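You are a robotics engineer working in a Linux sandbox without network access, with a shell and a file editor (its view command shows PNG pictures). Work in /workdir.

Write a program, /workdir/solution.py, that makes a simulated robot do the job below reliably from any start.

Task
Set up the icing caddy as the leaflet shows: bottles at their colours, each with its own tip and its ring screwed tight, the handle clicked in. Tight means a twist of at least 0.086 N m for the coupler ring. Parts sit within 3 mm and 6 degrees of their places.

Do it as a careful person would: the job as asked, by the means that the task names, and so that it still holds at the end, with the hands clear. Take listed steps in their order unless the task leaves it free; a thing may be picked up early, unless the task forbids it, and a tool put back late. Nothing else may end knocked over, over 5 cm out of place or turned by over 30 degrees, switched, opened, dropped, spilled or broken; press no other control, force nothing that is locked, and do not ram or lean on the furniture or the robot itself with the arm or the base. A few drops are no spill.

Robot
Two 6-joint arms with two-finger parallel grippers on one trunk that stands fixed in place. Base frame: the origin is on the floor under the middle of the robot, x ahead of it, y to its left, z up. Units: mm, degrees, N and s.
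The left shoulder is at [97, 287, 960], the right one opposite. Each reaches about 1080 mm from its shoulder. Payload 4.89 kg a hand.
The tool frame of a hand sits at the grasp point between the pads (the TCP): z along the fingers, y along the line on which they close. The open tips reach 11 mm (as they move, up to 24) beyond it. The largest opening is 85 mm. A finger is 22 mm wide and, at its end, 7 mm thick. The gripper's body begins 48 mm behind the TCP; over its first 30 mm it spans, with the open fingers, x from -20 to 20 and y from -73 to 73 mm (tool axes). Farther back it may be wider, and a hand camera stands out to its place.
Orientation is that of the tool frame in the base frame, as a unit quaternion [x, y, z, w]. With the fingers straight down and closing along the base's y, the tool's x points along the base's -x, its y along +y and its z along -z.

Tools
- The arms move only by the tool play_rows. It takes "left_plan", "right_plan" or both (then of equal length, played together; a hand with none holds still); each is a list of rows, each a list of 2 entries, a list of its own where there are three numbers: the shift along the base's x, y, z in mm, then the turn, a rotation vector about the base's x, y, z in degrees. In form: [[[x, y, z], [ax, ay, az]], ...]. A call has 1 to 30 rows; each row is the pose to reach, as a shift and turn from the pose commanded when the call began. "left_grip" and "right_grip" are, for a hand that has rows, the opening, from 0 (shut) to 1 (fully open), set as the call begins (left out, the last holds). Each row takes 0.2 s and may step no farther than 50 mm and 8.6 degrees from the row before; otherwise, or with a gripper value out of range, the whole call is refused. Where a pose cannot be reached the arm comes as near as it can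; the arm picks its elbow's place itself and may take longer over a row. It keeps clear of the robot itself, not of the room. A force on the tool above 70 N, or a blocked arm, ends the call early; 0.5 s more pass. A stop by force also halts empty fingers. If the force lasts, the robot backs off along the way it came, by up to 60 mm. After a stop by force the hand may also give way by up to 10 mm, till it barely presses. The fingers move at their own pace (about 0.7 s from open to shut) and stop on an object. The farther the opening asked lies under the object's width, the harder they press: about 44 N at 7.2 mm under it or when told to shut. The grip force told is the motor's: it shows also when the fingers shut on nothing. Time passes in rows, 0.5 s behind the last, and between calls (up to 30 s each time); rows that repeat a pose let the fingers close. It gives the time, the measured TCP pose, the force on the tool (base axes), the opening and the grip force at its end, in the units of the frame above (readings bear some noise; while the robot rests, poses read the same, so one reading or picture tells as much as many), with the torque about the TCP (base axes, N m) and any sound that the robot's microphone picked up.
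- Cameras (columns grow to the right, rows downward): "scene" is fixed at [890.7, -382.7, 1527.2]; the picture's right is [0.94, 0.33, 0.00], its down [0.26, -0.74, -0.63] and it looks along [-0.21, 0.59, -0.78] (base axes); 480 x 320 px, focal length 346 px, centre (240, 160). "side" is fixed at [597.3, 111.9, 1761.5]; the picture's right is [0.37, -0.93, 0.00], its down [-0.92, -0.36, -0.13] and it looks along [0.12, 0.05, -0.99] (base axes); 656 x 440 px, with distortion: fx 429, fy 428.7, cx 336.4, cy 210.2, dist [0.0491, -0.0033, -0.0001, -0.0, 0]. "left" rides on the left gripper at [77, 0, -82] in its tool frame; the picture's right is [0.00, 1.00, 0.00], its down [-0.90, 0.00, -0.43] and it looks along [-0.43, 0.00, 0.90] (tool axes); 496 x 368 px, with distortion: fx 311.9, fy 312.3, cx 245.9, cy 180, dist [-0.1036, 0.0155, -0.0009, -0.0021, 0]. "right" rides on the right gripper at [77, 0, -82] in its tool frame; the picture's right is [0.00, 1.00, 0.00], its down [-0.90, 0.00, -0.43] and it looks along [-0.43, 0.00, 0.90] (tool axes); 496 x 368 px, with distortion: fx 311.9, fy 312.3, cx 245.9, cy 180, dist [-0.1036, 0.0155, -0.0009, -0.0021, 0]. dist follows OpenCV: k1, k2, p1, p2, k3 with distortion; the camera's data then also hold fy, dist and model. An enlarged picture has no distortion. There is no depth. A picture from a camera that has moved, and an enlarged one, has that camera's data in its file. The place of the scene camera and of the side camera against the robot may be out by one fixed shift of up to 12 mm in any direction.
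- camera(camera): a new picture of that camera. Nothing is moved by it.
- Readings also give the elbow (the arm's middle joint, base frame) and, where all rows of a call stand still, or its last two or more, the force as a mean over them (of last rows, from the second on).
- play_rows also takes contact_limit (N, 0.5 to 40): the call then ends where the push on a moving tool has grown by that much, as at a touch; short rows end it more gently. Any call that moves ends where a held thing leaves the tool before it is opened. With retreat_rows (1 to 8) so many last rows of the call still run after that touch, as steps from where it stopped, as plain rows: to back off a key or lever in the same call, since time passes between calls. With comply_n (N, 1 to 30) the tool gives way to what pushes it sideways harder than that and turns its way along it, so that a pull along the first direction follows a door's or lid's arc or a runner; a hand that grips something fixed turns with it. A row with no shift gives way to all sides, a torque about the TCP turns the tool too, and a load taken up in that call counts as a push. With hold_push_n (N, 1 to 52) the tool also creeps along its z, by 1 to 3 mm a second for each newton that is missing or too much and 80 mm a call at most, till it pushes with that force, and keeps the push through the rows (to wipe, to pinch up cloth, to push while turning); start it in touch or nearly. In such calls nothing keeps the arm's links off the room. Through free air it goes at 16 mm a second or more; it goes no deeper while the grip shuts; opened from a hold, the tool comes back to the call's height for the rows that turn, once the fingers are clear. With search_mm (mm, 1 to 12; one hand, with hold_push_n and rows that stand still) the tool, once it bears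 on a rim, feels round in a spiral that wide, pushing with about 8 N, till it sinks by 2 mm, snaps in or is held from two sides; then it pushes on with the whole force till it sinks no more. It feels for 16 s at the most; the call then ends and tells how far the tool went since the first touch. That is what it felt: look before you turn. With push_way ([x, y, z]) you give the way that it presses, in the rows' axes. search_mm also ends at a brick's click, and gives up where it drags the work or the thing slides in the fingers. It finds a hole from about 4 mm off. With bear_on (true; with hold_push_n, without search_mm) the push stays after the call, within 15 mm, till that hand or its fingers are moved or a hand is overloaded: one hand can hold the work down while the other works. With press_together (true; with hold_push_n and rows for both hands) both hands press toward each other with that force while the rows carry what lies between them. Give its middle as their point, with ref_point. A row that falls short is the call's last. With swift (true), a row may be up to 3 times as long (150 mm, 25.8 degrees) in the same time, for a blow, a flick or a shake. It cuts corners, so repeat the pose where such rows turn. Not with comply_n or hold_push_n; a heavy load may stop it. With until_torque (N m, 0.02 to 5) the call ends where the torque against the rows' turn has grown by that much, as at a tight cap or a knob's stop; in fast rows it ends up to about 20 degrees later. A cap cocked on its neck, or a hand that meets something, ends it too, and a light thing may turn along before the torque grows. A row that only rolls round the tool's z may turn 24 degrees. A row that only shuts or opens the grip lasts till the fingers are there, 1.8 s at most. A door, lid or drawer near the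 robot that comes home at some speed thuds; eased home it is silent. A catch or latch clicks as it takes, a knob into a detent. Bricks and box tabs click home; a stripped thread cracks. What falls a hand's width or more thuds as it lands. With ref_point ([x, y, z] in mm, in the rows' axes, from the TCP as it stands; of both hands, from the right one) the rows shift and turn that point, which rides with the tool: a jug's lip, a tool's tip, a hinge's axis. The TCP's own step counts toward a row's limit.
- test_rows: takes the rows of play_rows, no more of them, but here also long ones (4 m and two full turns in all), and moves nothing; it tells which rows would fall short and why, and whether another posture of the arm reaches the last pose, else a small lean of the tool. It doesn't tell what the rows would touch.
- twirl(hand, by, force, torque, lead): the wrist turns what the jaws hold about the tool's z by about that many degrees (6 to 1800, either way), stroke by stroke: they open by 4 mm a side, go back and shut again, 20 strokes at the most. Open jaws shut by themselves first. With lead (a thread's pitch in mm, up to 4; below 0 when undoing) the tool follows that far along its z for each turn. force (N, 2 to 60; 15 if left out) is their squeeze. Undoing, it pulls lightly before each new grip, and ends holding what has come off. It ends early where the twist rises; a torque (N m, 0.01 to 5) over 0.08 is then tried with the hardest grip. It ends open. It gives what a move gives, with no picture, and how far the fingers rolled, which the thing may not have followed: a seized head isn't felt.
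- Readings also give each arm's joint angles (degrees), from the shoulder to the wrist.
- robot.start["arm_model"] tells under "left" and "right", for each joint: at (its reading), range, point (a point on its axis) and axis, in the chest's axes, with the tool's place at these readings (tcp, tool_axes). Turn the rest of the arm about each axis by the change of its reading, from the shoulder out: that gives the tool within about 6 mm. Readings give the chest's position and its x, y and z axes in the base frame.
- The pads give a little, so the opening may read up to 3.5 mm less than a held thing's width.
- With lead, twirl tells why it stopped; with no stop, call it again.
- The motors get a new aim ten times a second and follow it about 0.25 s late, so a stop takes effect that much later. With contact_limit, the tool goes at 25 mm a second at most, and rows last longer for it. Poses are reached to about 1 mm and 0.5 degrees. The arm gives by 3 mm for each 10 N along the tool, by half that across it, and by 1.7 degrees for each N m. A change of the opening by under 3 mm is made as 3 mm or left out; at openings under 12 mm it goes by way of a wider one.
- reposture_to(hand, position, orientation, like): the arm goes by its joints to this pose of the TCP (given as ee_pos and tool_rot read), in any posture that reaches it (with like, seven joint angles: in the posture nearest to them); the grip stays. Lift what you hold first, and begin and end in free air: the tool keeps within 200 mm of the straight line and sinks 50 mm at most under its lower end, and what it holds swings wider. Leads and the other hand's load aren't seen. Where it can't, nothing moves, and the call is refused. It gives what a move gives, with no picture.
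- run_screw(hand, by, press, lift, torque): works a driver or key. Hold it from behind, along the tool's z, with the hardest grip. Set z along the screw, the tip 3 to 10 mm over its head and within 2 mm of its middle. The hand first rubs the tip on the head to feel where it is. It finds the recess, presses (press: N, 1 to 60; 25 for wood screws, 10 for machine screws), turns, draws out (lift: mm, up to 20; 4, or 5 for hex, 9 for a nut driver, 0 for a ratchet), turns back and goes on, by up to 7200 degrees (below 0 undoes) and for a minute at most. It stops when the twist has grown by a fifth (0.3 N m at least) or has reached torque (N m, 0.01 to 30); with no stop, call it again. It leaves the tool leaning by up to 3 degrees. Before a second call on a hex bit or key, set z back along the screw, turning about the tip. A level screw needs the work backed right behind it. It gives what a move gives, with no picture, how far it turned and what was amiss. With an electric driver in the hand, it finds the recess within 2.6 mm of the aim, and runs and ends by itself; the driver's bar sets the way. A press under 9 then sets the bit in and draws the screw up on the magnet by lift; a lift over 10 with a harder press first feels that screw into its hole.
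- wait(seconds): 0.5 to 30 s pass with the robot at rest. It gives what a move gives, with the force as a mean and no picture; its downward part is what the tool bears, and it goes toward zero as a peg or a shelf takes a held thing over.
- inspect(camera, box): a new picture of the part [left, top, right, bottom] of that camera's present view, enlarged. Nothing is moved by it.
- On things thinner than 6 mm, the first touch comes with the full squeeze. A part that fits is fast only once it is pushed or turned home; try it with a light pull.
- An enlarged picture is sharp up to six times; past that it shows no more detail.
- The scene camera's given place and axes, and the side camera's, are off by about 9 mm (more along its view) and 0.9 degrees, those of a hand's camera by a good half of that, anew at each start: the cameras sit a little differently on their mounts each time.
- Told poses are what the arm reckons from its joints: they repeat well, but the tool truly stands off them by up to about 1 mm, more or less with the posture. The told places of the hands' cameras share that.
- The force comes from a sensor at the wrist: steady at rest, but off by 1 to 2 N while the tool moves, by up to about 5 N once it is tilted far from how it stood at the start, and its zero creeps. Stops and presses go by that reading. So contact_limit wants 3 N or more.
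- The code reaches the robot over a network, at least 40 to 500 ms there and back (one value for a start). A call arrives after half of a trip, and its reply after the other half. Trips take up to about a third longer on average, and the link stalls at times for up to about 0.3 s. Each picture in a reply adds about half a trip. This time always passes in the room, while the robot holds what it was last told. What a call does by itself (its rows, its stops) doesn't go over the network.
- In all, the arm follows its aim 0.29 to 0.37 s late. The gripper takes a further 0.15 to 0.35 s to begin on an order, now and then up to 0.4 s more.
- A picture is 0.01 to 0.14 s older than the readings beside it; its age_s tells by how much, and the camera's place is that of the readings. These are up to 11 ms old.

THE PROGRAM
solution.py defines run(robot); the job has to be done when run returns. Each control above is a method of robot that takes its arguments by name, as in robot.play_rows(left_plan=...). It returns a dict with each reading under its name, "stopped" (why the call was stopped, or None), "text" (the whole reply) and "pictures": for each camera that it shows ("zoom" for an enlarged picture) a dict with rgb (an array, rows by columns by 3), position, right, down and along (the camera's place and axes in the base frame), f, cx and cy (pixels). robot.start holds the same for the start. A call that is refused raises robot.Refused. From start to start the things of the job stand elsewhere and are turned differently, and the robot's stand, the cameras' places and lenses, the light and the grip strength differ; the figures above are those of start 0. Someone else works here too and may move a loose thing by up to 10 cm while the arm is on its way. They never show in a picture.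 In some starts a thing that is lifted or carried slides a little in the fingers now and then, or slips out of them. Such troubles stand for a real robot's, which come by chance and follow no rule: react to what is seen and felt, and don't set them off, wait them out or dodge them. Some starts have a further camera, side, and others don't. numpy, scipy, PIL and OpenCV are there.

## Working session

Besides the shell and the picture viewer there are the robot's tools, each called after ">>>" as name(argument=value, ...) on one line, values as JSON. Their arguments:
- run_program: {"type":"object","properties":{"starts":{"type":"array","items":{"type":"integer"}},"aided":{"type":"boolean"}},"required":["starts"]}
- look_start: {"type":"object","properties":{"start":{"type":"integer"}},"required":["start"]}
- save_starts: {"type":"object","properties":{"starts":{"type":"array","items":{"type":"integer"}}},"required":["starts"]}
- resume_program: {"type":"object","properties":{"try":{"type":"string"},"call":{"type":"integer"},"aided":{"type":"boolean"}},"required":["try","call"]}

Start 0 reads:
time_s: 0.0
left_ee_pos: [498.3, 403.4, 1015.9]
left_tool_rot: [0.0, 1.0, 0.0, 0.0]
left_wrist_force: [0.0, 0.0, 0.0]
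left_wrist_torque: [0.0, 0.0, 0.0]
left_grip_width: 85.2
left_grasp_force: 0.1
left_joint angles: [-15.6, -7.3, 0.0, 115.7, 108.4, 90.0, -15.6]
left_elbow: [10.1, 399.0, 1381.9]
right_ee_pos: [546.6, -125.3, 1061.0]
right_tool_rot: [0.0, 1.0, 0.0, 0.001]
right_wrist_force: [0.0, 0.0, 0.0]
right_wrist_torque: [0.0, 0.0, 0.0]
right_grip_width: 85.2
right_grasp_force: 0.2
right_joint angles: [17.6, 9.2, 0.0, 92.0, 101.3, 90.0, 17.6]
right_elbow: [123.1, -393.0, 1378.9]
chest position: [0.0, 0.0, 960.0]
chest axes: [[1.0, 0.0, 0.0], [0.0, 1.0, 0.0], [0.0, 0.0, 1.0]]
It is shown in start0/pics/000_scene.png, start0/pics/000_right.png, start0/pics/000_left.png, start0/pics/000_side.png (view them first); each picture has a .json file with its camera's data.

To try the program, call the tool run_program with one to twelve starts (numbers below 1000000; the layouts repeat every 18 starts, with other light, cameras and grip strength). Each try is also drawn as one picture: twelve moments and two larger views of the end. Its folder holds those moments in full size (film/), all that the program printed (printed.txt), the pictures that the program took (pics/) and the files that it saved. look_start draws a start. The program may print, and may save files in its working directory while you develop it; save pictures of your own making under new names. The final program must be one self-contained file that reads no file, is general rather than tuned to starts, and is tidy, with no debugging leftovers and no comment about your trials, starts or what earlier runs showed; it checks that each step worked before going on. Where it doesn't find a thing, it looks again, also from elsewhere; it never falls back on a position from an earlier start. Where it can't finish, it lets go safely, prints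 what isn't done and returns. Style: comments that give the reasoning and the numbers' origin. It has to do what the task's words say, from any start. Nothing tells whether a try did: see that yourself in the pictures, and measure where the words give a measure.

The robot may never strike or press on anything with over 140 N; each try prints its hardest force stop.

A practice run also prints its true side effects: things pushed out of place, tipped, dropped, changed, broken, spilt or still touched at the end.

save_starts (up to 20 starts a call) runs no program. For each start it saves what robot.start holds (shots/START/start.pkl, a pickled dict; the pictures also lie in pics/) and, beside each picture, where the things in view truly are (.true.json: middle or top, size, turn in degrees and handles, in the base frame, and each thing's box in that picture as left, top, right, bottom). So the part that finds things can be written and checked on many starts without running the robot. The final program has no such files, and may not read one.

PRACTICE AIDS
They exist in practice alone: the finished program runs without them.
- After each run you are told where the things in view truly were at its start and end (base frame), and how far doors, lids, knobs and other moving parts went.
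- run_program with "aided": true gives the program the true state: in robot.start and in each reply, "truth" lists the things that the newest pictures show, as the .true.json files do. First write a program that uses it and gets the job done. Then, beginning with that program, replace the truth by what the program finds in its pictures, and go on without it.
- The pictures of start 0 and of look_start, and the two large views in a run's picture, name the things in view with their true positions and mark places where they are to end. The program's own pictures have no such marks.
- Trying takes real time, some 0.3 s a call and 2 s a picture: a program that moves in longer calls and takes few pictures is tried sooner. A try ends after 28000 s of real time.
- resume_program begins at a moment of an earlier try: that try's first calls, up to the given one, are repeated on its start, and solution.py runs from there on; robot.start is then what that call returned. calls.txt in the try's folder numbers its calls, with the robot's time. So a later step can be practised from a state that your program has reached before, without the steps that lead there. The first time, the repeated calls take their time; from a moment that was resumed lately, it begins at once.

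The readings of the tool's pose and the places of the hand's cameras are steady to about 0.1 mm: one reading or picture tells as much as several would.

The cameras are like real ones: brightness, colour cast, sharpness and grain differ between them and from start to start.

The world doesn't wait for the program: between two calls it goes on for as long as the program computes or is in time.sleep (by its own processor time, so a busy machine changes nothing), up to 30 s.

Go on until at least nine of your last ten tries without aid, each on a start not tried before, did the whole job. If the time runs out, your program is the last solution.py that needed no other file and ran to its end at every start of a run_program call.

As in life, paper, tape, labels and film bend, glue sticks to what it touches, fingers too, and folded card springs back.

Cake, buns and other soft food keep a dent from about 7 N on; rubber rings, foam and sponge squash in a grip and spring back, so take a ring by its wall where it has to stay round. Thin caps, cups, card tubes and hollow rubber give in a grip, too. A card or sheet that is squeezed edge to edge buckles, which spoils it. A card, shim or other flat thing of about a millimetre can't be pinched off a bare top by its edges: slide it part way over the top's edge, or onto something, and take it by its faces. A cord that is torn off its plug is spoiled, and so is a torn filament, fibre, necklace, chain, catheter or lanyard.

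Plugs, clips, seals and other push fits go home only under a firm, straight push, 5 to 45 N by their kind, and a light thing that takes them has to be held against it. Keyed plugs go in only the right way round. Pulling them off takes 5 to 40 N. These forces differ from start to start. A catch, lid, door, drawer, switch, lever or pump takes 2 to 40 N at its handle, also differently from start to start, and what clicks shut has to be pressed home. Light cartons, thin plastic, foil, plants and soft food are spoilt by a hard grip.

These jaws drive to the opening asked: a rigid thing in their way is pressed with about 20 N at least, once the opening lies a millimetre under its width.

```bash
cd /workdir; ls -laR . | head -50; for f in start0/pics/*.json; do echo $f; cat $f; echo; done; nproc; free -g; python3 -c "import cv2, scipy, numpy; print(cv2.__version__, scipy.__version__, numpy.__version__)"
```

```text
.:
total 16
drwxr-xr-x  4 agent agent 4096 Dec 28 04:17 .
drwxr-xr-x 22 root  root  4096 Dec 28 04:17 ..
drwxr-xr-x  2 agent agent 4096 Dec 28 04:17 pics
drwxr-xr-x  3 agent agent 4096 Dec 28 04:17 start0

./pics:
total 8
drwxr-xr-x 2 agent agent 4096 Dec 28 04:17 .
drwxr-xr-x 4 agent agent 4096 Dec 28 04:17 ..

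./start0:
total 12
drwxr-xr-x 3 agent agent 4096 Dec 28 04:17 .
drwxr-xr-x 4 agent agent 4096 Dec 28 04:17 ..
drwxr-xr-x 2 agent agent 4096 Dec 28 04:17 pics

./start0/pics:
total 1172
drwxr-xr-x 2 agent agent   4096 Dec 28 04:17 .
drwxr-xr-x 3 agent agent   4096 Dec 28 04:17 ..
-rw-r--r-- 1 agent agent    275 Jan  1  1970 000_left.json
-rw-r--r-- 1 agent agent 270176 Jan  1  1970 000_left.png
-rw-r--r-- 1 agent agent    275 Jan  1  1970 000_right.json
-rw-r--r-- 1 agent agent 253752 Jan  1  1970 000_right.png
-rw-r--r-- 1 agent agent    196 Jan  1  1970 000_scene.json
-rw-r--r-- 1 agent agent 257976 Jan  1  1970 000_scene.png
-rw-r--r-- 1 agent agent    269 Jan  1  1970 000_side.json
-rw-r--r-- 1 agent agent 391365 Jan  1  1970 000_side.png
start0/pics/000_left.json
{"position": [420.8, 402.9, 1097.3], "right": [0.0005, 1.0, -0.0002], "down": [0.9026, -0.0004, 0.4306], "along": [0.4306, -0.0004, -0.9026], "f": 311.9, "cx": 245.9, "cy": 180.0, "fy": 312.3, "dist": [-0.1036, 0.0155, -0.0009, -0.0021, 0], "model": "radial", "age_s": 0.022}
start0/pics/000_right.json
{"position": [470.8, -125.0, 1142.4], "right": [0.0008, 1.0, 0.0003], "down": [0.9022, -0.0009, 0.4314], "along": [0.4314, -0.0001, -0.9022], "f": 311.9, "cx": 245.9, "cy": 180.0, "fy": 312.3, "dist": [-0.1036, 0.0155, -0.0009, -0.0021, 0], "model": "radial", "age_s": 0.029}
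start0/pics/000_scene.json
{"position": [890.7, -382.7, 1527.2], "right": [0.9434, 0.3316, 0.0], "down": [0.2584, -0.7353, -0.6266], "along": [-0.2078, 0.5911, -0.7794], "f": 345.5, "cx": 240.0, "cy": 160.0, "age_s": 0.033}
start0/pics/000_side.json
{"position": [597.3, 111.9, 1761.5], "right": [0.3675, -0.93, 0.0], "down": [-0.922, -0.3644, -0.1309], "along": [0.1218, 0.0481, -0.9914], "f": 429.0, "cx": 336.4, "cy": 210.2, "fy": 428.7, "dist": [0.0491, -0.0033, -0.0001, -0.0, 0], "model": "radial", "age_s": 0.04}
2
               total        used        free      shared  buff/cache   available
Mem:               3           0           3           0           0           3
Swap:              0           0           0
4.12.0 1.16.1 2.3.5
```

View /workdir/start0/pics/000_scene.png

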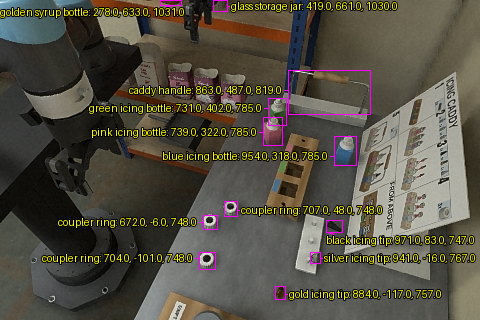

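View /workdir/start0/pics/000_right.png

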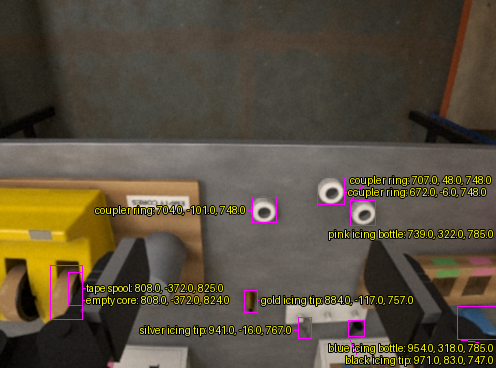

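View /workdir/start0/pics/000_left.png

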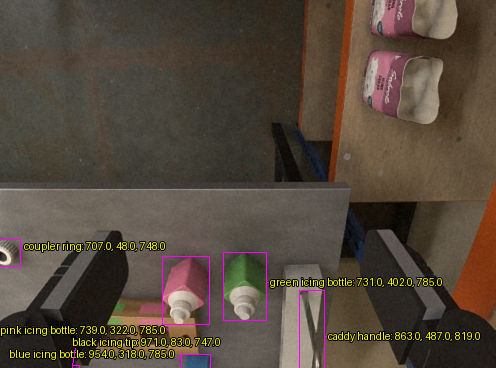

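View /workdir/start0/pics/000_side.png

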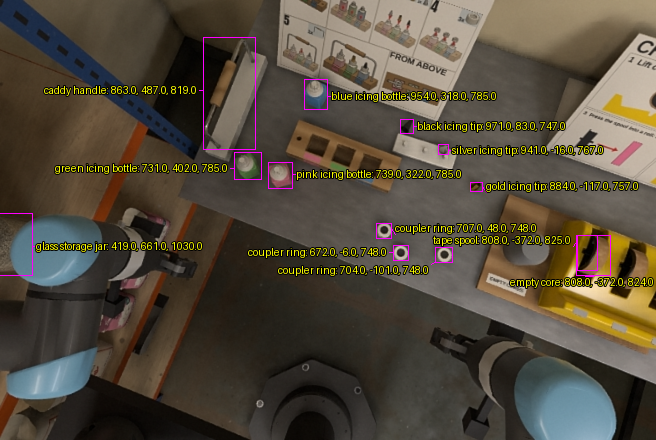

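>>> save_starts(starts=[0,1,2,3,4,5,6,7,8,9,10,11,12,13,14,15,16,17])

```text
shots/0: start.pkl, pics/000_scene.true.json, pics/000_right.true.json, pics/000_left.true.json, pics/000_side.true.json
shots/1: start.pkl, pics/000_scene.true.json, pics/000_right.true.json, pics/000_left.true.json, pics/000_side.true.json
shots/2: start.pkl, pics/000_scene.true.json, pics/000_right.true.json, pics/000_left.true.json, pics/000_side.true.json
shots/3: start.pkl, pics/000_scene.true.json, pics/000_right.true.json, pics/000_left.true.json, pics/000_side.true.json
shots/4: start.pkl, pics/000_scene.true.json, pics/000_right.true.json, pics/000_left.true.json, pics/000_side.true.json
shots/5: start.pkl, pics/000_scene.true.json, pics/000_right.true.json, pics/000_left.true.json, pics/000_side.true.json
shots/6: start.pkl, pics/000_scene.true.json, pics/000_right.true.json, pics/000_left.true.json, pics/000_side.true.json
shots/7: start.pkl, pics/000_scene.true.json, pics/000_right.true.json, pics/000_left.true.json, pics/000_side.true.json
shots/8: start.pkl, pics/000_scene.true.json, pics/000_right.true.json, pics/000_left.true.json, pics/000_side.true.json
shots/9: start.pkl, pics/000_scene.true.json, pics/000_right.true.json, pics/000_left.true.json, pics/000_side.true.json
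shots/10: start.pkl, pics/000_scene.true.json, pics/000_right.true.json, pics/000_left.true.json, pics/000_side.true.json
shots/11: start.pkl, pics/000_scene.true.json, pics/000_right.true.json, pics/000_left.true.json, pics/000_side.true.json
shots/12: start.pkl, pics/000_scene.true.json, pics/000_right.true.json, pics/000_left.true.json, pics/000_side.true.json
shots/13: start.pkl, pics/000_scene.true.json, pics/000_right.true.json, pics/000_left.true.json, pics/000_side.true.json
shots/14: start.pkl, pics/000_scene.true.json, pics/000_right.true.json, pics/000_left.true.json, pics/000_side.true.json
shots/15: start.pkl, pics/000_scene.true.json, pics/000_right.true.json, pics/000_left.true.json, pics/000_side.true.json
shots/16: start.pkl, pics/000_scene.true.json, pics/000_right.true.json, pics/000_left.true.json, pics/000_side.true.json
shots/17: start.pkl, pics/000_scene.true.json, pics/000_right.true.json, pics/000_left.true.json, pics/000_side.true.json
```

```bash
cd /workdir; ls -R shots/0; cat shots/0/pics/000_scene.true.json; echo; cat shots/0/pics/000_side.true.json; echo; python3 -c "
import pickle
d=pickle.load(open('shots/0/start.pkl','rb'))
for k,v in d.items():
    if k=='pictures':
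        for c,p in v.items(): print(c,{a:(b if a!='rgb' else b.shape) for a,b in p.items()})
    else: print(k,repr(v))
"
```

```text
shots/0:
pics
start.pkl

shots/0/pics:
000_left.json
000_left.png
000_left.true.json
000_right.json
000_right.png
000_right.true.json
000_scene.json
000_scene.png
000_scene.true.json
000_side.json
000_side.png
000_side.true.json
{"time_s": 0.0, "things": [{"name": "pink icing bottle", "centre": [739.0, 322.0, 785.0], "size": [42.0, 42.0, 91.0], "yaw": -54.0, "tilt": 0, "foot_top_z": [740.0, 831.0], "box": [263, 117, 282, 145]}, {"name": "silver icing tip", "centre": [941.0, -16.0, 767.0], "size": [22.0, 22.0, 34.0], "yaw": -35.0, "tilt": 0, "foot_top_z": [750.0, 784.0], "box": [310, 252, 320, 263]}, {"name": "green icing bottle", "centre": [731.0, 402.0, 785.0], "size": [42.0, 42.0, 91.0], "yaw": -45.0, "tilt": 0, "foot_top_z": [740.0, 831.0], "box": [268, 98, 286, 125]}, {"name": "gold icing tip", "centre": [884.0, -117.0, 757.0], "size": [22.0, 22.0, 34.0], "yaw": 41.0, "tilt": 0, "foot_top_z": [740.0, 774.0], "box": [275, 286, 285, 299]}, {"name": "blue icing bottle", "centre": [954.0, 318.0, 785.0], "size": [42.0, 42.0, 91.0], "yaw": -95.0, "tilt": 0, "foot_top_z": [740.0, 831.0], "box": [334, 136, 356, 165]}, {"name": "black icing tip", "centre": [971.0, 83.0, 747.0], "size": [22.0, 22.0, 34.0], "yaw": -106.0, "tilt": 102, "foot_top_z": [731.0, 764.0], "box": [326, 220, 342, 232]}, {"name": "coupler ring", "centre": [672.0, -6.0, 748.0], "size": [34.0, 34.0, 17.0], "yaw": -88.0, "tilt": 0, "foot_top_z": [740.0, 757.0], "box": [203, 215, 217, 229]}, {"name": "coupler ring", "centre": [707.0, 48.0, 748.0], "size": [34.0, 34.0, 17.0], "yaw": -90.0, "tilt": 0, "foot_top_z": [740.0, 757.0], "box": [224, 201, 237, 216]}, {"name": "coupler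 ring", "centre": [704.0, -101.0, 748.0], "size": [34.0, 34.0, 17.0], "yaw": 177.0, "tilt": 0, "foot_top_z": [740.0, 757.0], "box": [199, 252, 215, 269]}, {"name": "caddy handle", "centre": [863.0, 487.0, 819.0], "size": [236.0, 22.0, 151.0], "yaw": 1.0, "tilt": 0, "foot_top_z": [744.0, 895.0], "box": [288, 70, 370, 114]}, {"name": "glass storage jar", "centre": [419.0, 661.0, 1030.0], "size": [100.0, 100.0, 164.0], "yaw": 9.0, "tilt": 0, "foot_top_z": [948.0, 1112.0], "box": [213, 0, 227, 11]}, {"name": "golden syrup bottle", "centre": [278.0, 633.0, 1031.0], "size": [72.0, 46.0, 166.0], "yaw": -1.0, "tilt": 0, "foot_top_z": [948.0, 1114.0], "box": [160, 0, 181, 5]}, {"name": "tape spool", "centre": [808.0, -372.0, 825.0], "size": [80.0, 80.0, 43.0], "yaw": 155.0, "tilt": 90, "foot_top_z": [785.0, 865.0]}, {"name": "empty core", "centre": [808.0, -372.0, 824.0], "size": [83.0, 83.0, 24.0], "yaw": 108.0, "tilt": 90, "foot_top_z": [783.0, 866.0]}]}
{"time_s": 0.0, "things": [{"name": "pink icing bottle", "centre": [739.0, 322.0, 785.0], "size": [42.0, 42.0, 91.0], "yaw": -54.0, "tilt": 0, "foot_top_z": [740.0, 831.0], "box": [268, 162, 292, 188]}, {"name": "silver icing tip", "centre": [941.0, -16.0, 767.0], "size": [22.0, 22.0, 34.0], "yaw": -35.0, "tilt": 0, "foot_top_z": [750.0, 784.0], "box": [438, 144, 448, 154]}, {"name": "green icing bottle", "centre": [731.0, 402.0, 785.0], "size": [42.0, 42.0, 91.0], "yaw": -45.0, "tilt": 0, "foot_top_z": [740.0, 831.0], "box": [234, 152, 261, 179]}, {"name": "gold icing tip", "centre": [884.0, -117.0, 757.0], "size": [22.0, 22.0, 34.0], "yaw": 41.0, "tilt": 0, "foot_top_z": [740.0, 774.0], "box": [470, 182, 482, 191]}, {"name": "blue icing bottle", "centre": [954.0, 318.0, 785.0], "size": [42.0, 42.0, 91.0], "yaw": -95.0, "tilt":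 0, "foot_top_z": [740.0, 831.0], "box": [304, 79, 327, 109]}, {"name": "black icing tip", "centre": [971.0, 83.0, 747.0], "size": [22.0, 22.0, 34.0], "yaw": -106.0, "tilt": 102, "foot_top_z": [731.0, 764.0], "box": [400, 119, 413, 133]}, {"name": "coupler ring", "centre": [672.0, -6.0, 748.0], "size": [34.0, 34.0, 17.0], "yaw": -88.0, "tilt": 0, "foot_top_z": [740.0, 757.0], "box": [393, 245, 408, 260]}, {"name": "coupler ring", "centre": [707.0, 48.0, 748.0], "size": [34.0, 34.0, 17.0], "yaw": -90.0, "tilt": 0, "foot_top_z": [740.0, 757.0], "box": [376, 223, 391, 238]}, {"name": "coupler ring", "centre": [704.0, -101.0, 748.0], "size": [34.0, 34.0, 17.0], "yaw": 177.0, "tilt": 0, "foot_top_z": [740.0, 757.0], "box": [435, 247, 452, 262]}, {"name": "caddy handle", "centre": [863.0, 487.0, 819.0], "size": [236.0, 22.0, 151.0], "yaw": 1.0, "tilt": 0, "foot_top_z": [744.0, 895.0], "box": [203, 37, 255, 149]}, {"name": "glass storage jar", "centre": [419.0, 661.0, 1030.0], "size": [100.0, 100.0, 164.0], "yaw": 9.0, "tilt": 0, "foot_top_z": [948.0, 1112.0], "box": [-12, 213, 32, 275]}, {"name": "golden syrup bottle", "centre": [278.0, 633.0, 1031.0], "size": [72.0, 46.0, 166.0], "yaw": -1.0, "tilt": 0, "foot_top_z": [948.0, 1114.0]}, {"name": "tape spool", "centre": [808.0, -372.0, 825.0], "size": [80.0, 80.0, 43.0], "yaw": 155.0, "tilt": 90, "foot_top_z": [785.0, 865.0], "box": [577, 235, 597, 270]}, {"name": "empty core", "centre": [808.0, -372.0, 824.0], "size": [83.0, 83.0, 24.0], "yaw": 108.0, "tilt": 90, "foot_top_z": [783.0, 866.0], "box": [576, 235, 610, 275]}]}
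stopped None
text 'time_s: 0.0\nleft_ee_pos: [498.3, 403.4, 1015.9]\nleft_tool_rot: [0.0, 1.0, 0.0, 0.0]\nleft_wrist_force: [0.0, 0.0, 0.0]\nleft_wrist_torque: [0.0, 0.0, 0.0]\nleft_grip_width: 85.2\nleft_grasp_force: 0.1\nleft_joint angles: [-15.6, -7.3, 0.0, 115.7, 108.4, 90.0, -15.6]\nleft_elbow: [10.1, 399.0, 1381.9]\nright_ee_pos: [546.6, -125.3, 1061.0]\nright_tool_rot: [0.0, 1.0, 0.0, 0.001]\nright_wrist_force: [0.0, 0.0, 0.0]\nright_wrist_torque: [0.0, 0.0, 0.0]\nright_grip_width: 85.2\nright_grasp_force: 0.2\nright_joint angles: [17.6, 9.2, 0.0, 92.0, 101.3, 90.0, 17.6]\nright_elbow: [123.1, -393.0, 1378.9]\nchest position: [0.0, 0.0, 960.0]\nchest axes: [[1.0, 0.0, 0.0], [0.0, 1.0, 0.0], [0.0, 0.0, 1.0]]'
time_s 0.0
left_ee_pos [498.3, 403.4, 1015.9]
left_tool_rot [0.0, 1.0, 0.0, 0.0]
left_wrist_force [0.0, 0.0, 0.0]
left_wrist_torque [0.0, 0.0, 0.0]
left_grip_width 85.2
left_grasp_force 0.1
left_joint angles [-15.6, -7.3, 0.0, 115.7, 108.4, 90.0, -15.6]
left_elbow [10.1, 399.0, 1381.9]
right_ee_pos [546.6, -125.3, 1061.0]
right_tool_rot [0.0, 1.0, 0.0, 0.001]
right_wrist_force [0.0, 0.0, 0.0]
right_wrist_torque [0.0, 0.0, 0.0]
right_grip_width 85.2
right_grasp_force 0.2
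right_joint angles [17.6, 9.2, 0.0, 92.0, 101.3, 90.0, 17.6]
right_elbow [123.1, -393.0, 1378.9]
chest position [0.0, 0.0, 960.0]
chest axes [[1.0, 0.0, 0.0], [0.0, 1.0, 0.0], [0.0, 0.0, 1.0]]
scene {'position': array([ 890.7, -382.7, 1527.2]), 'right': array([0.9434, 0.3316, 0.    ]), 'down': array([ 0.2584, -0.7353, -0.6266]), 'along': array([-0.2078,  0.5911, -0.7794]), 'f': 345.5, 'cx': 240.0, 'cy': 160.0, 'age_s': 0.033, 'rgb': (320, 480, 3)}
right {'position': array([ 470.8, -125. , 1142.4]), 'right': array([8.e-04, 1.e+00, 3.e-04]), 'down': array([ 9.022e-01, -9.000e-04,  4.314e-01]), 'along': array([ 4.314e-01, -1.000e-04, -9.022e-01]), 'f': 311.9, 'cx': 245.9, 'cy': 180.0, 'fy': 312.3, 'dist': array([-0.1036,  0.0155, -0.0009, -0.0021,  0.    ]), 'model': 'radial', 'age_s': 0.029, 'rgb': (368, 496, 3)}
left {'position': array([ 420.8,  402.9, 1097.3]), 'right': array([ 5.e-04,  1.e+00, -2.e-04]), 'down': array([ 9.026e-01, -4.000e-04,  4.306e-01]), 'along': array([ 4.306e-01, -4.000e-04, -9.026e-01]), 'f': 311.9, 'cx': 245.9, 'cy': 180.0, 'fy': 312.3, 'dist': array([-0.1036,  0.0155, -0.0009, -0.0021,  0.    ]), 'model': 'radial', 'age_s': 0.022, 'rgb': (368, 496, 3)}
side {'position': array([ 597.3,  111.9, 1761.5]), 'right': array([ 0.3675, -0.93  ,  0.    ]), 'down': array([-0.922 , -0.3644, -0.1309]), 'along': array([ 0.1218,  0.0481, -0.9914]), 'f': 429.0, 'cx': 336.4, 'cy': 210.2, 'fy': 428.7, 'dist': array([ 0.0491, -0.0033, -0.0001, -0.    ,  0.    ]), 'model': 'radial', 'age_s': 0.04, 'rgb': (440, 656, 3)}
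arm_model {'left': {'at': [-15.63, -7.34, 0.0, 115.71, 108.38, 89.99, -15.63], 'range': [[-170.0, 170.0], [-95.0, 112.0], [0.0, 0.0], [2.0, 164.0], [-66.0, 273.0], [-170.0, 170.0], [-175.0, 175.0]], 'point': [[60.0, 420.0, 0.0], [97.2, 287.1, 0.0], [97.2, 287.1, 0.0], [9.6, 398.6, 421.5], [367.9, 498.9, 297.9], [402.1, 376.6, 297.9], [498.4, 403.5, 197.9]], 'axis': [[0.0, 0.0, -1.0], [-0.2694, 0.963, 0.0], [0.0, 0.0, 0.0], [-0.2694, 0.963, 0.0], [0.2694, -0.963, 0.0], [0.963, 0.2694, 0.0], [-0.0001, 0.0002, 1.0]], 'slides': [False, False, False, False, False, False, False], 'tcp': [498.4, 403.5, 55.9], 'tool_axes': [[-1.0, 0.0001, -0.0001], [0.0001, 1.0, -0.0002], [0.0001, -0.0002, -1.0]]}, 'right': {'at': [17.57, 9.23, 0.0, 92.03, 101.34, 89.98, 17.6], 'range': [[-170.0, 170.0], [-95.0, 112.0], [0.0, 0.0], [2.0, 164.0], [-66.0, 273.0], [-170.0, 170.0], [-175.0, 175.0]], 'point': [[60.0, -420.0, 0.0], [18.3, -288.4, 0.0], [18.3, -288.4, 0.0], [122.9, -392.7, 419.5], [489.4, -276.7, 342.9], [451.1, -155.6, 342.9], [546.5, -125.3, 243.0]], 'axis': [[0.0, 0.0, 1.0], [-0.3019, 0.9533, 0.0], [0.0, 0.0, 0.0], [-0.3019, 0.9533, 0.0], [0.3019, -0.9533, 0.0], [-0.9533, -0.3019, -0.0013], [0.0011, 0.0007, -1.0]], 'slides': [False, False, False, False, False, False, False], 'tcp': [546.7, -125.2, 101.0], 'tool_axes': [[-1.0, 0.0005, -0.0011], [0.0005, 1.0, 0.0007], [0.0011, 0.0007, -1.0]]}}
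```

```bash
cd /workdir; cat > tools_montage.py <<'E'
import cv2, numpy as np, sys
def montage(ims, cols, scale=1.0, labels=None):
    out=[]
    H=max(i.shape[0] for i in ims); W=max(i.shape[1] for i in ims)
    rows=(len(ims)+cols-1)//cols
    M=np.zeros((rows*H,cols*W,3),np.uint8)
    for k,i in enumerate(ims):
        r,c=divmod(k,cols)
        M[r*H:r*H+i.shape[0],c*W:c*W+i.shape[1]]=i
        if labels: cv2.putText(M,str(labels[k]),(c*W+4,r*H+18),0,0.6,(0,255,255),2)
    if scale!=1: M=cv2.resize(M,None,fx=scale,fy=scale,interpolation=cv2.INTER_AREA if scale<1 else cv2.INTER_CUBIC)
    return M
E
mkdir -p v; python3 -c "
from tools_montage import *
import os
for a in (0,9):
    ims=[cv2.imread(f'shots/{s}/pics/000_scene.png') for s in range(a,a+9)]
    cv2.imwrite(f'v/scene{a}.png',montage(ims,3,1,list(range(a,a+9))))
"
python3 -c "
import json,pickle
for s in range(18):
    d=pickle.load(open(f'shots/{s}/start.pkl','rb'))
    print('---',s,d['left_ee_pos'],d['right_ee_pos'],d['chest position'],list(d['pictures']), d['pictures']['scene']['position'],d['pictures']['scene']['f'],d['pictures']['scene']['rgb'].shape,d['pictures']['left']['f'],d['pictures']['left']['rgb'].shape)
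    for t in json.load(open(f'shots/{s}/pics/000_scene.true.json'))['things']:
        if any(k in t['name'] for k in ('icing','coupler','caddy')): print('   ',t['name'],t['centre'],t['size'],t['yaw'],t['tilt'])
"
```

```text
--- 0 [498.3, 403.4, 1015.9] [546.6, -125.3, 1061.0] [0.0, 0.0, 960.0] ['scene', 'right', 'left', 'side'] [ 890.7 -382.7 1527.2] 345.5 (320, 480, 3) 311.9 (368, 496, 3)
    pink icing bottle [739.0, 322.0, 785.0] [42.0, 42.0, 91.0] -54.0 0
    silver icing tip [941.0, -16.0, 767.0] [22.0, 22.0, 34.0] -35.0 0
    green icing bottle [731.0, 402.0, 785.0] [42.0, 42.0, 91.0] -45.0 0
    gold icing tip [884.0, -117.0, 757.0] [22.0, 22.0, 34.0] 41.0 0
    blue icing bottle [954.0, 318.0, 785.0] [42.0, 42.0, 91.0] -95.0 0
    black icing tip [971.0, 83.0, 747.0] [22.0, 22.0, 34.0] -106.0 102
    coupler ring [672.0, -6.0, 748.0] [34.0, 34.0, 17.0] -88.0 0
    coupler ring [707.0, 48.0, 748.0] [34.0, 34.0, 17.0] -90.0 0
    coupler ring [704.0, -101.0, 748.0] [34.0, 34.0, 17.0] 177.0 0
    caddy handle [863.0, 487.0, 819.0] [236.0, 22.0, 151.0] 1.0 0
--- 1 [441.7, 345.1, 1078.0] [552.0, -96.1, 994.6] [-0.1, 0.2, 959.9] ['scene', 'right', 'left', 'side'] [ 596.5 -430.3 1454.2] 365.2 (320, 480, 3) 311.9 (368, 496, 3)
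    pink icing bottle [846.0, 372.0, 785.0] [42.0, 42.0, 91.0] 104.0 0
    silver icing tip [973.0, 75.0, 757.0] [22.0, 22.0, 34.0] 96.0 0
    green icing bottle [747.0, 357.0, 785.0] [42.0, 42.0, 91.0] -132.0 0
    gold icing tip [1017.0, -40.0, 757.0] [22.0, 22.0, 34.0] -146.0 0
    blue icing bottle [946.0, 310.0, 785.0] [42.0, 42.0, 91.0] 79.0 0
    black icing tip [925.0, 161.0, 757.0] [22.0, 22.0, 34.0] -38.0 0
    coupler ring [785.0, 7.0, 748.0] [34.0, 34.0, 17.0] -118.0 0
    coupler ring [704.0, 29.0, 748.0] [34.0, 34.0, 17.0] -10.0 0
    coupler ring [667.0, -81.0, 748.0] [34.0, 34.0, 17.0] -114.0 0
    caddy handle [824.0, 447.0, 819.0] [236.0, 22.0, 151.0] 2.0 0
--- 2 [476.1, 433.5, 1028.7] [560.9, -1.0, 1036.4] [0.1, 0.1, 960.1] ['scene', 'right', 'left', 'side'] [ 709.5 -313.2 1521.4] 376.4 (320, 480, 3) 311.9 (368, 496, 3)
    pink icing bottle [766.0, 373.0, 785.0] [42.0, 42.0, 91.0] -60.0 0
    silver icing tip [728.0, 66.0, 757.0] [22.0, 22.0, 34.0] -107.0 0
    green icing bottle [788.0, 476.0, 785.0] [42.0, 42.0, 91.0] -70.0 0
    gold icing tip [982.0, -26.0, 748.0] [22.0, 22.0, 34.0] 51.0 100
    blue icing bottle [982.0, 451.0, 785.0] [42.0, 42.0, 91.0] -63.0 0
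    black icing tip [945.0, 100.0, 767.0] [22.0, 22.0, 34.0] 155.0 0
    coupler ring [758.0, 248.0, 748.0] [34.0, 34.0, 17.0] 155.0 0
    coupler ring [754.0, 170.0, 748.0] [34.0, 34.0, 17.0] 175.0 0
    coupler ring [793.0, 3.0, 748.0] [34.0, 34.0, 17.0] -142.0 0
    caddy handle [867.0, 579.0, 819.0] [236.0, 22.0, 151.0] -5.0 0
--- 3 [443.8, 342.7, 1020.5] [555.8, -70.5, 1089.5] [0.3, 0.1, 960.1] ['scene', 'right', 'left', 'side'] [ 330.1 -863.6 2094. ] 439.6 (320, 480, 3) 311.9 (368, 496, 3)
    pink icing bottle [825.0, 374.0, 785.0] [42.0, 42.0, 91.0] -2.0 0
    silver icing tip [987.0, -42.0, 767.0] [22.0, 22.0, 34.0] -86.0 0
    green icing bottle [823.0, 201.0, 785.0] [42.0, 42.0, 91.0] -173.0 0
    gold icing tip [921.0, -132.0, 757.0] [22.0, 22.0, 34.0] -44.0 0
    blue icing bottle [965.0, 385.0, 785.0] [42.0, 42.0, 91.0] -48.0 0
    black icing tip [983.0, 8.0, 767.0] [22.0, 22.0, 34.0] -86.0 0
    coupler ring [846.0, 73.0, 748.0] [34.0, 34.0, 17.0] -100.0 0
    coupler ring [882.0, -21.0, 748.0] [34.0, 34.0, 17.0] -72.0 0
    coupler ring [781.0, -80.0, 748.0] [34.0, 34.0, 17.0] -165.0 0
    caddy handle [966.0, 473.0, 819.0] [236.0, 22.0, 151.0] 2.0 0
--- 4 [558.2, 461.9, 1036.2] [558.9, -38.1, 1080.1] [0.0, 0.0, 960.0] ['scene', 'right', 'left', 'side'] [ 287.1 -972.9 1796.1] 439.6 (320, 480, 3) 311.9 (368, 496, 3)
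    pink icing bottle [859.0, 442.0, 785.0] [42.0, 42.0, 91.0] -115.0 0
    silver icing tip [844.0, 25.0, 767.0] [22.0, 22.0, 34.0] -93.0 0
    green icing bottle [678.0, 342.0, 785.0] [42.0, 42.0, 91.0] 125.0 0
    gold icing tip [928.0, 12.0, 757.0] [22.0, 22.0, 34.0] 25.0 0
    blue icing bottle [1030.0, 441.0, 785.0] [42.0, 42.0, 91.0] 154.0 0
    black icing tip [908.0, 180.0, 757.0] [22.0, 22.0, 34.0] 11.0 0
    coupler ring [686.0, 122.0, 748.0] [34.0, 34.0, 17.0] -82.0 0
    coupler ring [742.0, 33.0, 748.0] [34.0, 34.0, 17.0] 21.0 0
    coupler ring [666.0, -23.0, 748.0] [34.0, 34.0, 17.0] 56.0 0
    caddy handle [809.0, 531.0, 819.0] [236.0, 22.0, 151.0] 5.0 0
--- 5 [436.1, 455.5, 1092.7] [559.5, -32.5, 1013.3] [-0.0, -0.0, 959.9] ['scene', 'right', 'left', 'side'] [1040.5  648.  1605.4] 304.2 (320, 480, 3) 311.9 (368, 496, 3)
    pink icing bottle [807.0, 484.0, 785.0] [42.0, 42.0, 91.0] 42.0 0
    silver icing tip [749.0, 48.0, 757.0] [22.0, 22.0, 34.0] -153.0 0
    green icing bottle [684.0, 376.0, 785.0] [42.0, 42.0, 91.0] 145.0 0
    gold icing tip [790.0, -43.0, 757.0] [22.0, 22.0, 34.0] 152.0 0
    blue icing bottle [894.0, 499.0, 785.0] [42.0, 42.0, 91.0] -106.0 0
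    black icing tip [783.0, 103.0, 757.0] [22.0, 22.0, 34.0] -53.0 0
    coupler ring [741.0, 193.0, 748.0] [34.0, 34.0, 17.0] 96.0 0
    coupler ring [661.0, 166.0, 748.0] [34.0, 34.0, 17.0] -53.0 0
    coupler ring [736.0, -13.0, 748.0] [34.0, 34.0, 17.0] 96.0 0
    caddy handle [834.0, 584.0, 819.0] [236.0, 22.0, 151.0] 5.0 0
--- 6 [391.0, 401.7, 1099.3] [560.4, -3.7, 1094.8] [-0.1, -0.1, 959.8] ['scene', 'right', 'left', 'side'] [ 733.1 -319.4 1523.3] 354.3 (320, 480, 3) 311.9 (368, 496, 3)
    pink icing bottle [708.0, 430.0, 785.0] [42.0, 42.0, 91.0] 87.0 0
    silver icing tip [856.0, 25.0, 767.0] [22.0, 22.0, 34.0] -90.0 0
    green icing bottle [743.0, 333.0, 785.0] [42.0, 42.0, 91.0] -173.0 0
    gold icing tip [800.0, -60.0, 757.0] [22.0, 22.0, 34.0] 78.0 0
    blue icing bottle [785.0, 439.0, 785.0] [42.0, 42.0, 91.0] -25.0 0
    black icing tip [759.0, 173.0, 757.0] [22.0, 22.0, 34.0] 85.0 0
    coupler ring [701.0, 177.0, 748.0] [34.0, 34.0, 17.0] -42.0 0
    coupler ring [712.0, 41.0, 748.0] [34.0, 34.0, 17.0] -125.0 0
    coupler ring [742.0, -55.0, 748.0] [34.0, 34.0, 17.0] 136.0 0
    caddy handle [799.0, 532.0, 819.0] [236.0, 22.0, 151.0] -2.0 0
--- 7 [479.6, 358.9, 1087.9] [559.6, -33.8, 1068.5] [0.1, -0.0, 960.2] ['scene', 'right', 'left', 'side'] [ 539.5  616.  1589.6] 401.8 (320, 480, 3) 311.9 (368, 496, 3)
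    pink icing bottle [877.0, 382.0, 785.0] [42.0, 42.0, 91.0] -85.0 0
    silver icing tip [957.0, -34.0, 767.0] [22.0, 22.0, 34.0] -121.0 0
    green icing bottle [736.0, 383.0, 785.0] [42.0, 42.0, 91.0] 140.0 0
    gold icing tip [773.0, -109.0, 757.0] [22.0, 22.0, 34.0] -5.0 0
    blue icing bottle [991.0, 266.0, 785.0] [42.0, 42.0, 91.0] -141.0 0
    black icing tip [866.0, -2.0, 757.0] [22.0, 22.0, 34.0] 20.0 0
    coupler ring [744.0, 124.0, 748.0] [34.0, 34.0, 17.0] 50.0 0
    coupler ring [753.0, 59.0, 748.0] [34.0, 34.0, 17.0] -69.0 0
    coupler ring [718.0, -43.0, 748.0] [34.0, 34.0, 17.0] -30.0 0
    caddy handle [849.0, 479.0, 819.0] [236.0, 22.0, 151.0] -2.0 0
--- 8 [483.6, 375.2, 1071.7] [558.9, -31.5, 1084.0] [-0.1, -0.1, 960.0] ['scene', 'right', 'left', 'side'] [1087.2 -347.9 1528.8] 346.8 (320, 480, 3) 311.9 (368, 496, 3)
    pink icing bottle [777.0, 380.0, 785.0] [42.0, 42.0, 91.0] -67.0 0
    silver icing tip [912.0, 55.0, 757.0] [22.0, 22.0, 34.0] 97.0 0
    green icing bottle [732.0, 160.0, 785.0] [42.0, 42.0, 91.0] 104.0 0
    gold icing tip [831.0, -134.0, 757.0] [22.0, 22.0, 34.0] 42.0 0
    blue icing bottle [923.0, 372.0, 785.0] [42.0, 42.0, 91.0] 17.0 0
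    black icing tip [800.0, 23.0, 757.0] [22.0, 22.0, 34.0] 3.0 0
    coupler ring [657.0, 179.0, 748.0] [34.0, 34.0, 17.0] 43.0 0
    coupler ring [668.0, -29.0, 748.0] [34.0, 34.0, 17.0] 118.0 0
    coupler ring [726.0, -108.0, 748.0] [34.0, 34.0, 17.0] -174.0 0
    caddy handle [912.0, 486.0, 819.0] [236.0, 22.0, 151.0] 2.0 0
--- 9 [530.8, 331.1, 997.6] [554.8, -78.4, 1077.2] [-0.0, -0.2, 959.8] ['scene', 'right', 'left', 'side'] [ 986.   740.3 1443.2] 339.2 (320, 480, 3) 311.9 (368, 496, 3)
    pink icing bottle [730.0, 385.0, 785.0] [42.0, 42.0, 91.0] -78.0 0
    silver icing tip [729.0, 119.0, 757.0] [22.0, 22.0, 34.0] 16.0 0
    green icing bottle [676.0, 283.0, 785.0] [42.0, 42.0, 91.0] 66.0 0
    gold icing tip [908.0, -99.0, 767.0] [22.0, 22.0, 34.0] -23.0 0
    blue icing bottle [869.0, 398.0, 785.0] [42.0, 42.0, 91.0] -105.0 0
    black icing tip [901.0, 23.0, 767.0] [22.0, 22.0, 34.0] -83.0 0
    coupler ring [690.0, -2.0, 748.0] [34.0, 34.0, 17.0] 9.0 0
    coupler ring [832.0, -73.0, 748.0] [34.0, 34.0, 17.0] -76.0 0
    coupler ring [720.0, -92.0, 748.0] [34.0, 34.0, 17.0] 10.0 0
    caddy handle [798.0, 471.0, 819.0] [236.0, 22.0, 151.0] -1.0 0
    icing caddy [836.0, 200.0, 760.0] [260.0, 84.0, 40.0] -90.0 0
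--- 10 [494.2, 423.8, 1011.1] [559.9, -27.0, 1016.0] [0.1, 0.1, 960.2] ['scene', 'right', 'left', 'side'] [ 992.  -301.  1569.7] 312.3 (320, 480, 3) 311.9 (368, 496, 3)
    pink icing bottle [826.0, 428.0, 785.0] [42.0, 42.0, 91.0] -96.0 0
    silver icing tip [799.0, -15.0, 757.0] [22.0, 22.0, 34.0] 176.0 0
    green icing bottle [741.0, 418.0, 785.0] [42.0, 42.0, 91.0] 158.0 0
    gold icing tip [938.0, -135.0, 757.0] [22.0, 22.0, 34.0] 97.0 0
    blue icing bottle [1023.0, 430.0, 785.0] [42.0, 42.0, 91.0] -84.0 0
    black icing tip [856.0, 75.0, 767.0] [22.0, 22.0, 34.0] -90.0 0
    coupler ring [677.0, 117.0, 748.0] [34.0, 34.0, 17.0] 120.0 0
    coupler ring [713.0, 43.0, 748.0] [34.0, 34.0, 17.0] 136.0 0
    coupler ring [773.0, 74.0, 748.0] [34.0, 34.0, 17.0] 172.0 0
    caddy handle [806.0, 548.0, 819.0] [236.0, 22.0, 151.0] 0.0 0
--- 11 [561.8, 341.9, 1047.6] [554.2, -83.3, 1068.5] [0.2, -0.0, 960.1] ['scene', 'right', 'left', 'side'] [ 971.5 -331.  1586.4] 385.6 (320, 480, 3) 311.9 (368, 496, 3)
    pink icing bottle [818.0, 386.0, 785.0] [42.0, 42.0, 91.0] -115.0 0
    silver icing tip [803.0, 31.0, 757.0] [22.0, 22.0, 34.0] -57.0 0
    green icing bottle [671.0, 237.0, 785.0] [42.0, 42.0, 91.0] -162.0 0
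    gold icing tip [920.0, -5.0, 757.0] [22.0, 22.0, 34.0] 27.0 0
    blue icing bottle [930.0, 282.0, 785.0] [42.0, 42.0, 91.0] -127.0 0
    black icing tip [928.0, 80.0, 757.0] [22.0, 22.0, 34.0] -179.0 0
    coupler ring [717.0, 82.0, 748.0] [34.0, 34.0, 17.0] 2.0 0
    coupler ring [727.0, -61.0, 748.0] [34.0, 34.0, 17.0] -97.0 0
    coupler ring [758.0, -128.0, 748.0] [34.0, 34.0, 17.0] -110.0 0
    caddy handle [901.0, 467.0, 819.0] [236.0, 22.0, 151.0] -2.0 0
    icing caddy [836.0, 200.0, 760.0] [260.0, 84.0, 40.0] -90.0 0
--- 12 [418.3, 372.8, 1062.6] [620.0, -138.0, 997.6] [-0.1, -0.1, 959.9] ['scene', 'right', 'left', 'side'] [  76.4 -401.3 1760.5] 439.6 (320, 480, 3) 311.9 (368, 496, 3)
    pink icing bottle [732.0, 408.0, 785.0] [42.0, 42.0, 91.0] -79.0 0
    silver icing tip [800.0, -28.0, 757.0] [22.0, 22.0, 34.0] -102.0 0
    green icing bottle [735.0, 322.0, 785.0] [42.0, 42.0, 91.0] -57.0 0
    gold icing tip [791.0, -135.0, 757.0] [22.0, 22.0, 34.0] 160.0 0
    blue icing bottle [954.0, 276.0, 785.0] [42.0, 42.0, 91.0] -115.0 0
    black icing tip [954.0, 146.0, 767.0] [22.0, 22.0, 34.0] 129.0 0
    coupler ring [693.0, 176.0, 748.0] [34.0, 34.0, 17.0] 46.0 0
    coupler ring [665.0, -35.0, 748.0] [34.0, 34.0, 17.0] -131.0 0
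    coupler ring [712.0, -100.0, 748.0] [34.0, 34.0, 17.0] 72.0 0
    caddy handle [808.0, 490.0, 819.0] [236.0, 22.0, 151.0] -1.0 0
--- 13 [467.4, 309.4, 1094.5] [599.4, -120.5, 1012.1] [-0.0, 0.1, 960.0] ['scene', 'right', 'left', 'side'] [ 468.7  625.2 1581.1] 439.6 (320, 480, 3) 311.9 (368, 496, 3)
    pink icing bottle [881.0, 376.0, 785.0] [42.0, 42.0, 91.0] -118.0 0
    silver icing tip [744.0, -32.0, 747.0] [22.0, 22.0, 34.0] 102.0 105
    green icing bottle [744.0, 343.0, 785.0] [42.0, 42.0, 91.0] 118.0 0
    gold icing tip [913.0, -75.0, 757.0] [22.0, 22.0, 34.0] -100.0 0
    blue icing bottle [922.0, 216.0, 785.0] [42.0, 42.0, 91.0] -23.0 0
    black icing tip [770.0, 39.0, 767.0] [22.0, 22.0, 34.0] 66.0 0
    coupler ring [705.0, 192.0, 748.0] [34.0, 34.0, 17.0] 178.0 0
    coupler ring [691.0, 18.0, 748.0] [34.0, 34.0, 17.0] 64.0 0
    coupler ring [673.0, -65.0, 748.0] [34.0, 34.0, 17.0] 3.0 0
    caddy handle [842.0, 478.0, 819.0] [236.0, 22.0, 151.0] 5.0 0
--- 14 [512.5, 403.1, 1060.4] [554.6, -78.2, 1080.7] [0.1, 0.1, 959.9] ['scene', 'right', 'left', 'side'] [ 580.9 -517.5 1405.5] 377.9 (320, 480, 3) 311.9 (368, 496, 3)
    pink icing bottle [748.0, 376.0, 785.0] [42.0, 42.0, 91.0] -147.0 0
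    silver icing tip [757.0, -77.0, 757.0] [22.0, 22.0, 34.0] 9.0 0
    green icing bottle [671.0, 295.0, 785.0] [42.0, 42.0, 91.0] 117.0 0
    gold icing tip [815.0, -162.0, 757.0] [22.0, 22.0, 34.0] -180.0 0
    blue icing bottle [835.0, 383.0, 785.0] [42.0, 42.0, 91.0] -54.0 0
    black icing tip [914.0, 92.0, 757.0] [22.0, 22.0, 34.0] -141.0 0
    coupler ring [681.0, 92.0, 748.0] [34.0, 34.0, 17.0] -62.0 0
    coupler ring [654.0, -80.0, 748.0] [34.0, 34.0, 17.0] 91.0 0
    coupler ring [671.0, 19.0, 748.0] [34.0, 34.0, 17.0] 128.0 0
    caddy handle [835.0, 487.0, 819.0] [236.0, 22.0, 151.0] -4.0 0
--- 15 [483.3, 390.5, 1004.7] [560.7, 14.1, 1029.8] [-0.0, -0.0, 960.0] ['scene', 'right', 'left', 'side'] [ 525.6  709.4 1553.8] 383.8 (320, 480, 3) 311.9 (368, 496, 3)
    pink icing bottle [774.0, 479.0, 785.0] [42.0, 42.0, 91.0] -96.0 0
    silver icing tip [937.0, 223.0, 757.0] [22.0, 22.0, 34.0] -94.0 0
    green icing bottle [696.0, 327.0, 785.0] [42.0, 42.0, 91.0] -7.0 0
    gold icing tip [781.0, -61.0, 757.0] [22.0, 22.0, 34.0] 124.0 0
    blue icing bottle [929.0, 357.0, 785.0] [42.0, 42.0, 91.0] -127.0 0
    black icing tip [856.0, 125.0, 767.0] [22.0, 22.0, 34.0] -90.0 0
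    coupler ring [742.0, 241.0, 748.0] [34.0, 34.0, 17.0] -121.0 0
    coupler ring [658.0, 204.0, 748.0] [34.0, 34.0, 17.0] 137.0 0
    coupler ring [684.0, 39.0, 748.0] [34.0, 34.0, 17.0] -42.0 0
    caddy handle [777.0, 568.0, 819.0] [236.0, 22.0, 151.0] 1.0 0
    icing caddy [836.0, 300.0, 760.0] [260.0, 84.0, 40.0] -90.0 0
--- 16 [621.1, 450.1, 1055.5] [559.0, -40.8, 1035.8] [-0.0, 0.1, 960.0] ['scene', 'right', 'left', 'side'] [1054.7 -646.3 1648.5] 439.6 (320, 480, 3) 311.9 (368, 496, 3)
    pink icing bottle [808.0, 437.0, 785.0] [42.0, 42.0, 91.0] -37.0 0
    silver icing tip [846.0, 19.0, 757.0] [22.0, 22.0, 34.0] -43.0 0
    green icing bottle [741.0, 273.0, 785.0] [42.0, 42.0, 91.0] -148.0 0
    gold icing tip [827.0, -45.0, 757.0] [22.0, 22.0, 34.0] 169.0 0
    blue icing bottle [931.0, 426.0, 785.0] [42.0, 42.0, 91.0] -50.0 0
    black icing tip [756.0, 112.0, 757.0] [22.0, 22.0, 34.0] -80.0 0
    coupler ring [837.0, 77.0, 748.0] [34.0, 34.0, 17.0] -117.0 0
    coupler ring [719.0, 60.0, 748.0] [34.0, 34.0, 17.0] -113.0 0
    coupler ring [768.0, -16.0, 748.0] [34.0, 34.0, 17.0] 25.0 0
    caddy handle [914.0, 529.0, 819.0] [236.0, 22.0, 151.0] -4.0 0
    icing caddy [886.0, 250.0, 760.0] [260.0, 84.0, 40.0] -90.0 0
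--- 17 [440.4, 501.0, 1093.4] [560.0, -20.8, 1047.5] [-0.1, 0.0, 960.0] ['scene', 'right', 'left', 'side'] [ 450.9  699.1 1593.3] 439.6 (320, 480, 3) 311.9 (368, 496, 3)
    pink icing bottle [693.0, 478.0, 785.0] [42.0, 42.0, 91.0] -83.0 0
    silver icing tip [980.0, 50.0, 757.0] [22.0, 22.0, 34.0] -171.0 0
    green icing bottle [675.0, 399.0, 785.0] [42.0, 42.0, 91.0] -17.0 0
    gold icing tip [828.0, -42.0, 757.0] [22.0, 22.0, 34.0] 170.0 0
    blue icing bottle [928.0, 489.0, 785.0] [42.0, 42.0, 91.0] -177.0 0
    black icing tip [903.0, 91.0, 747.0] [22.0, 22.0, 34.0] 130.0 102
    coupler ring [656.0, 232.0, 748.0] [34.0, 34.0, 17.0] -13.0 0
    coupler ring [672.0, 131.0, 748.0] [34.0, 34.0, 17.0] -57.0 0
    coupler ring [682.0, 46.0, 748.0] [34.0, 34.0, 17.0] 108.0 0
    caddy handle [830.0, 570.0, 819.0] [236.0, 22.0, 151.0] 1.0 0
```

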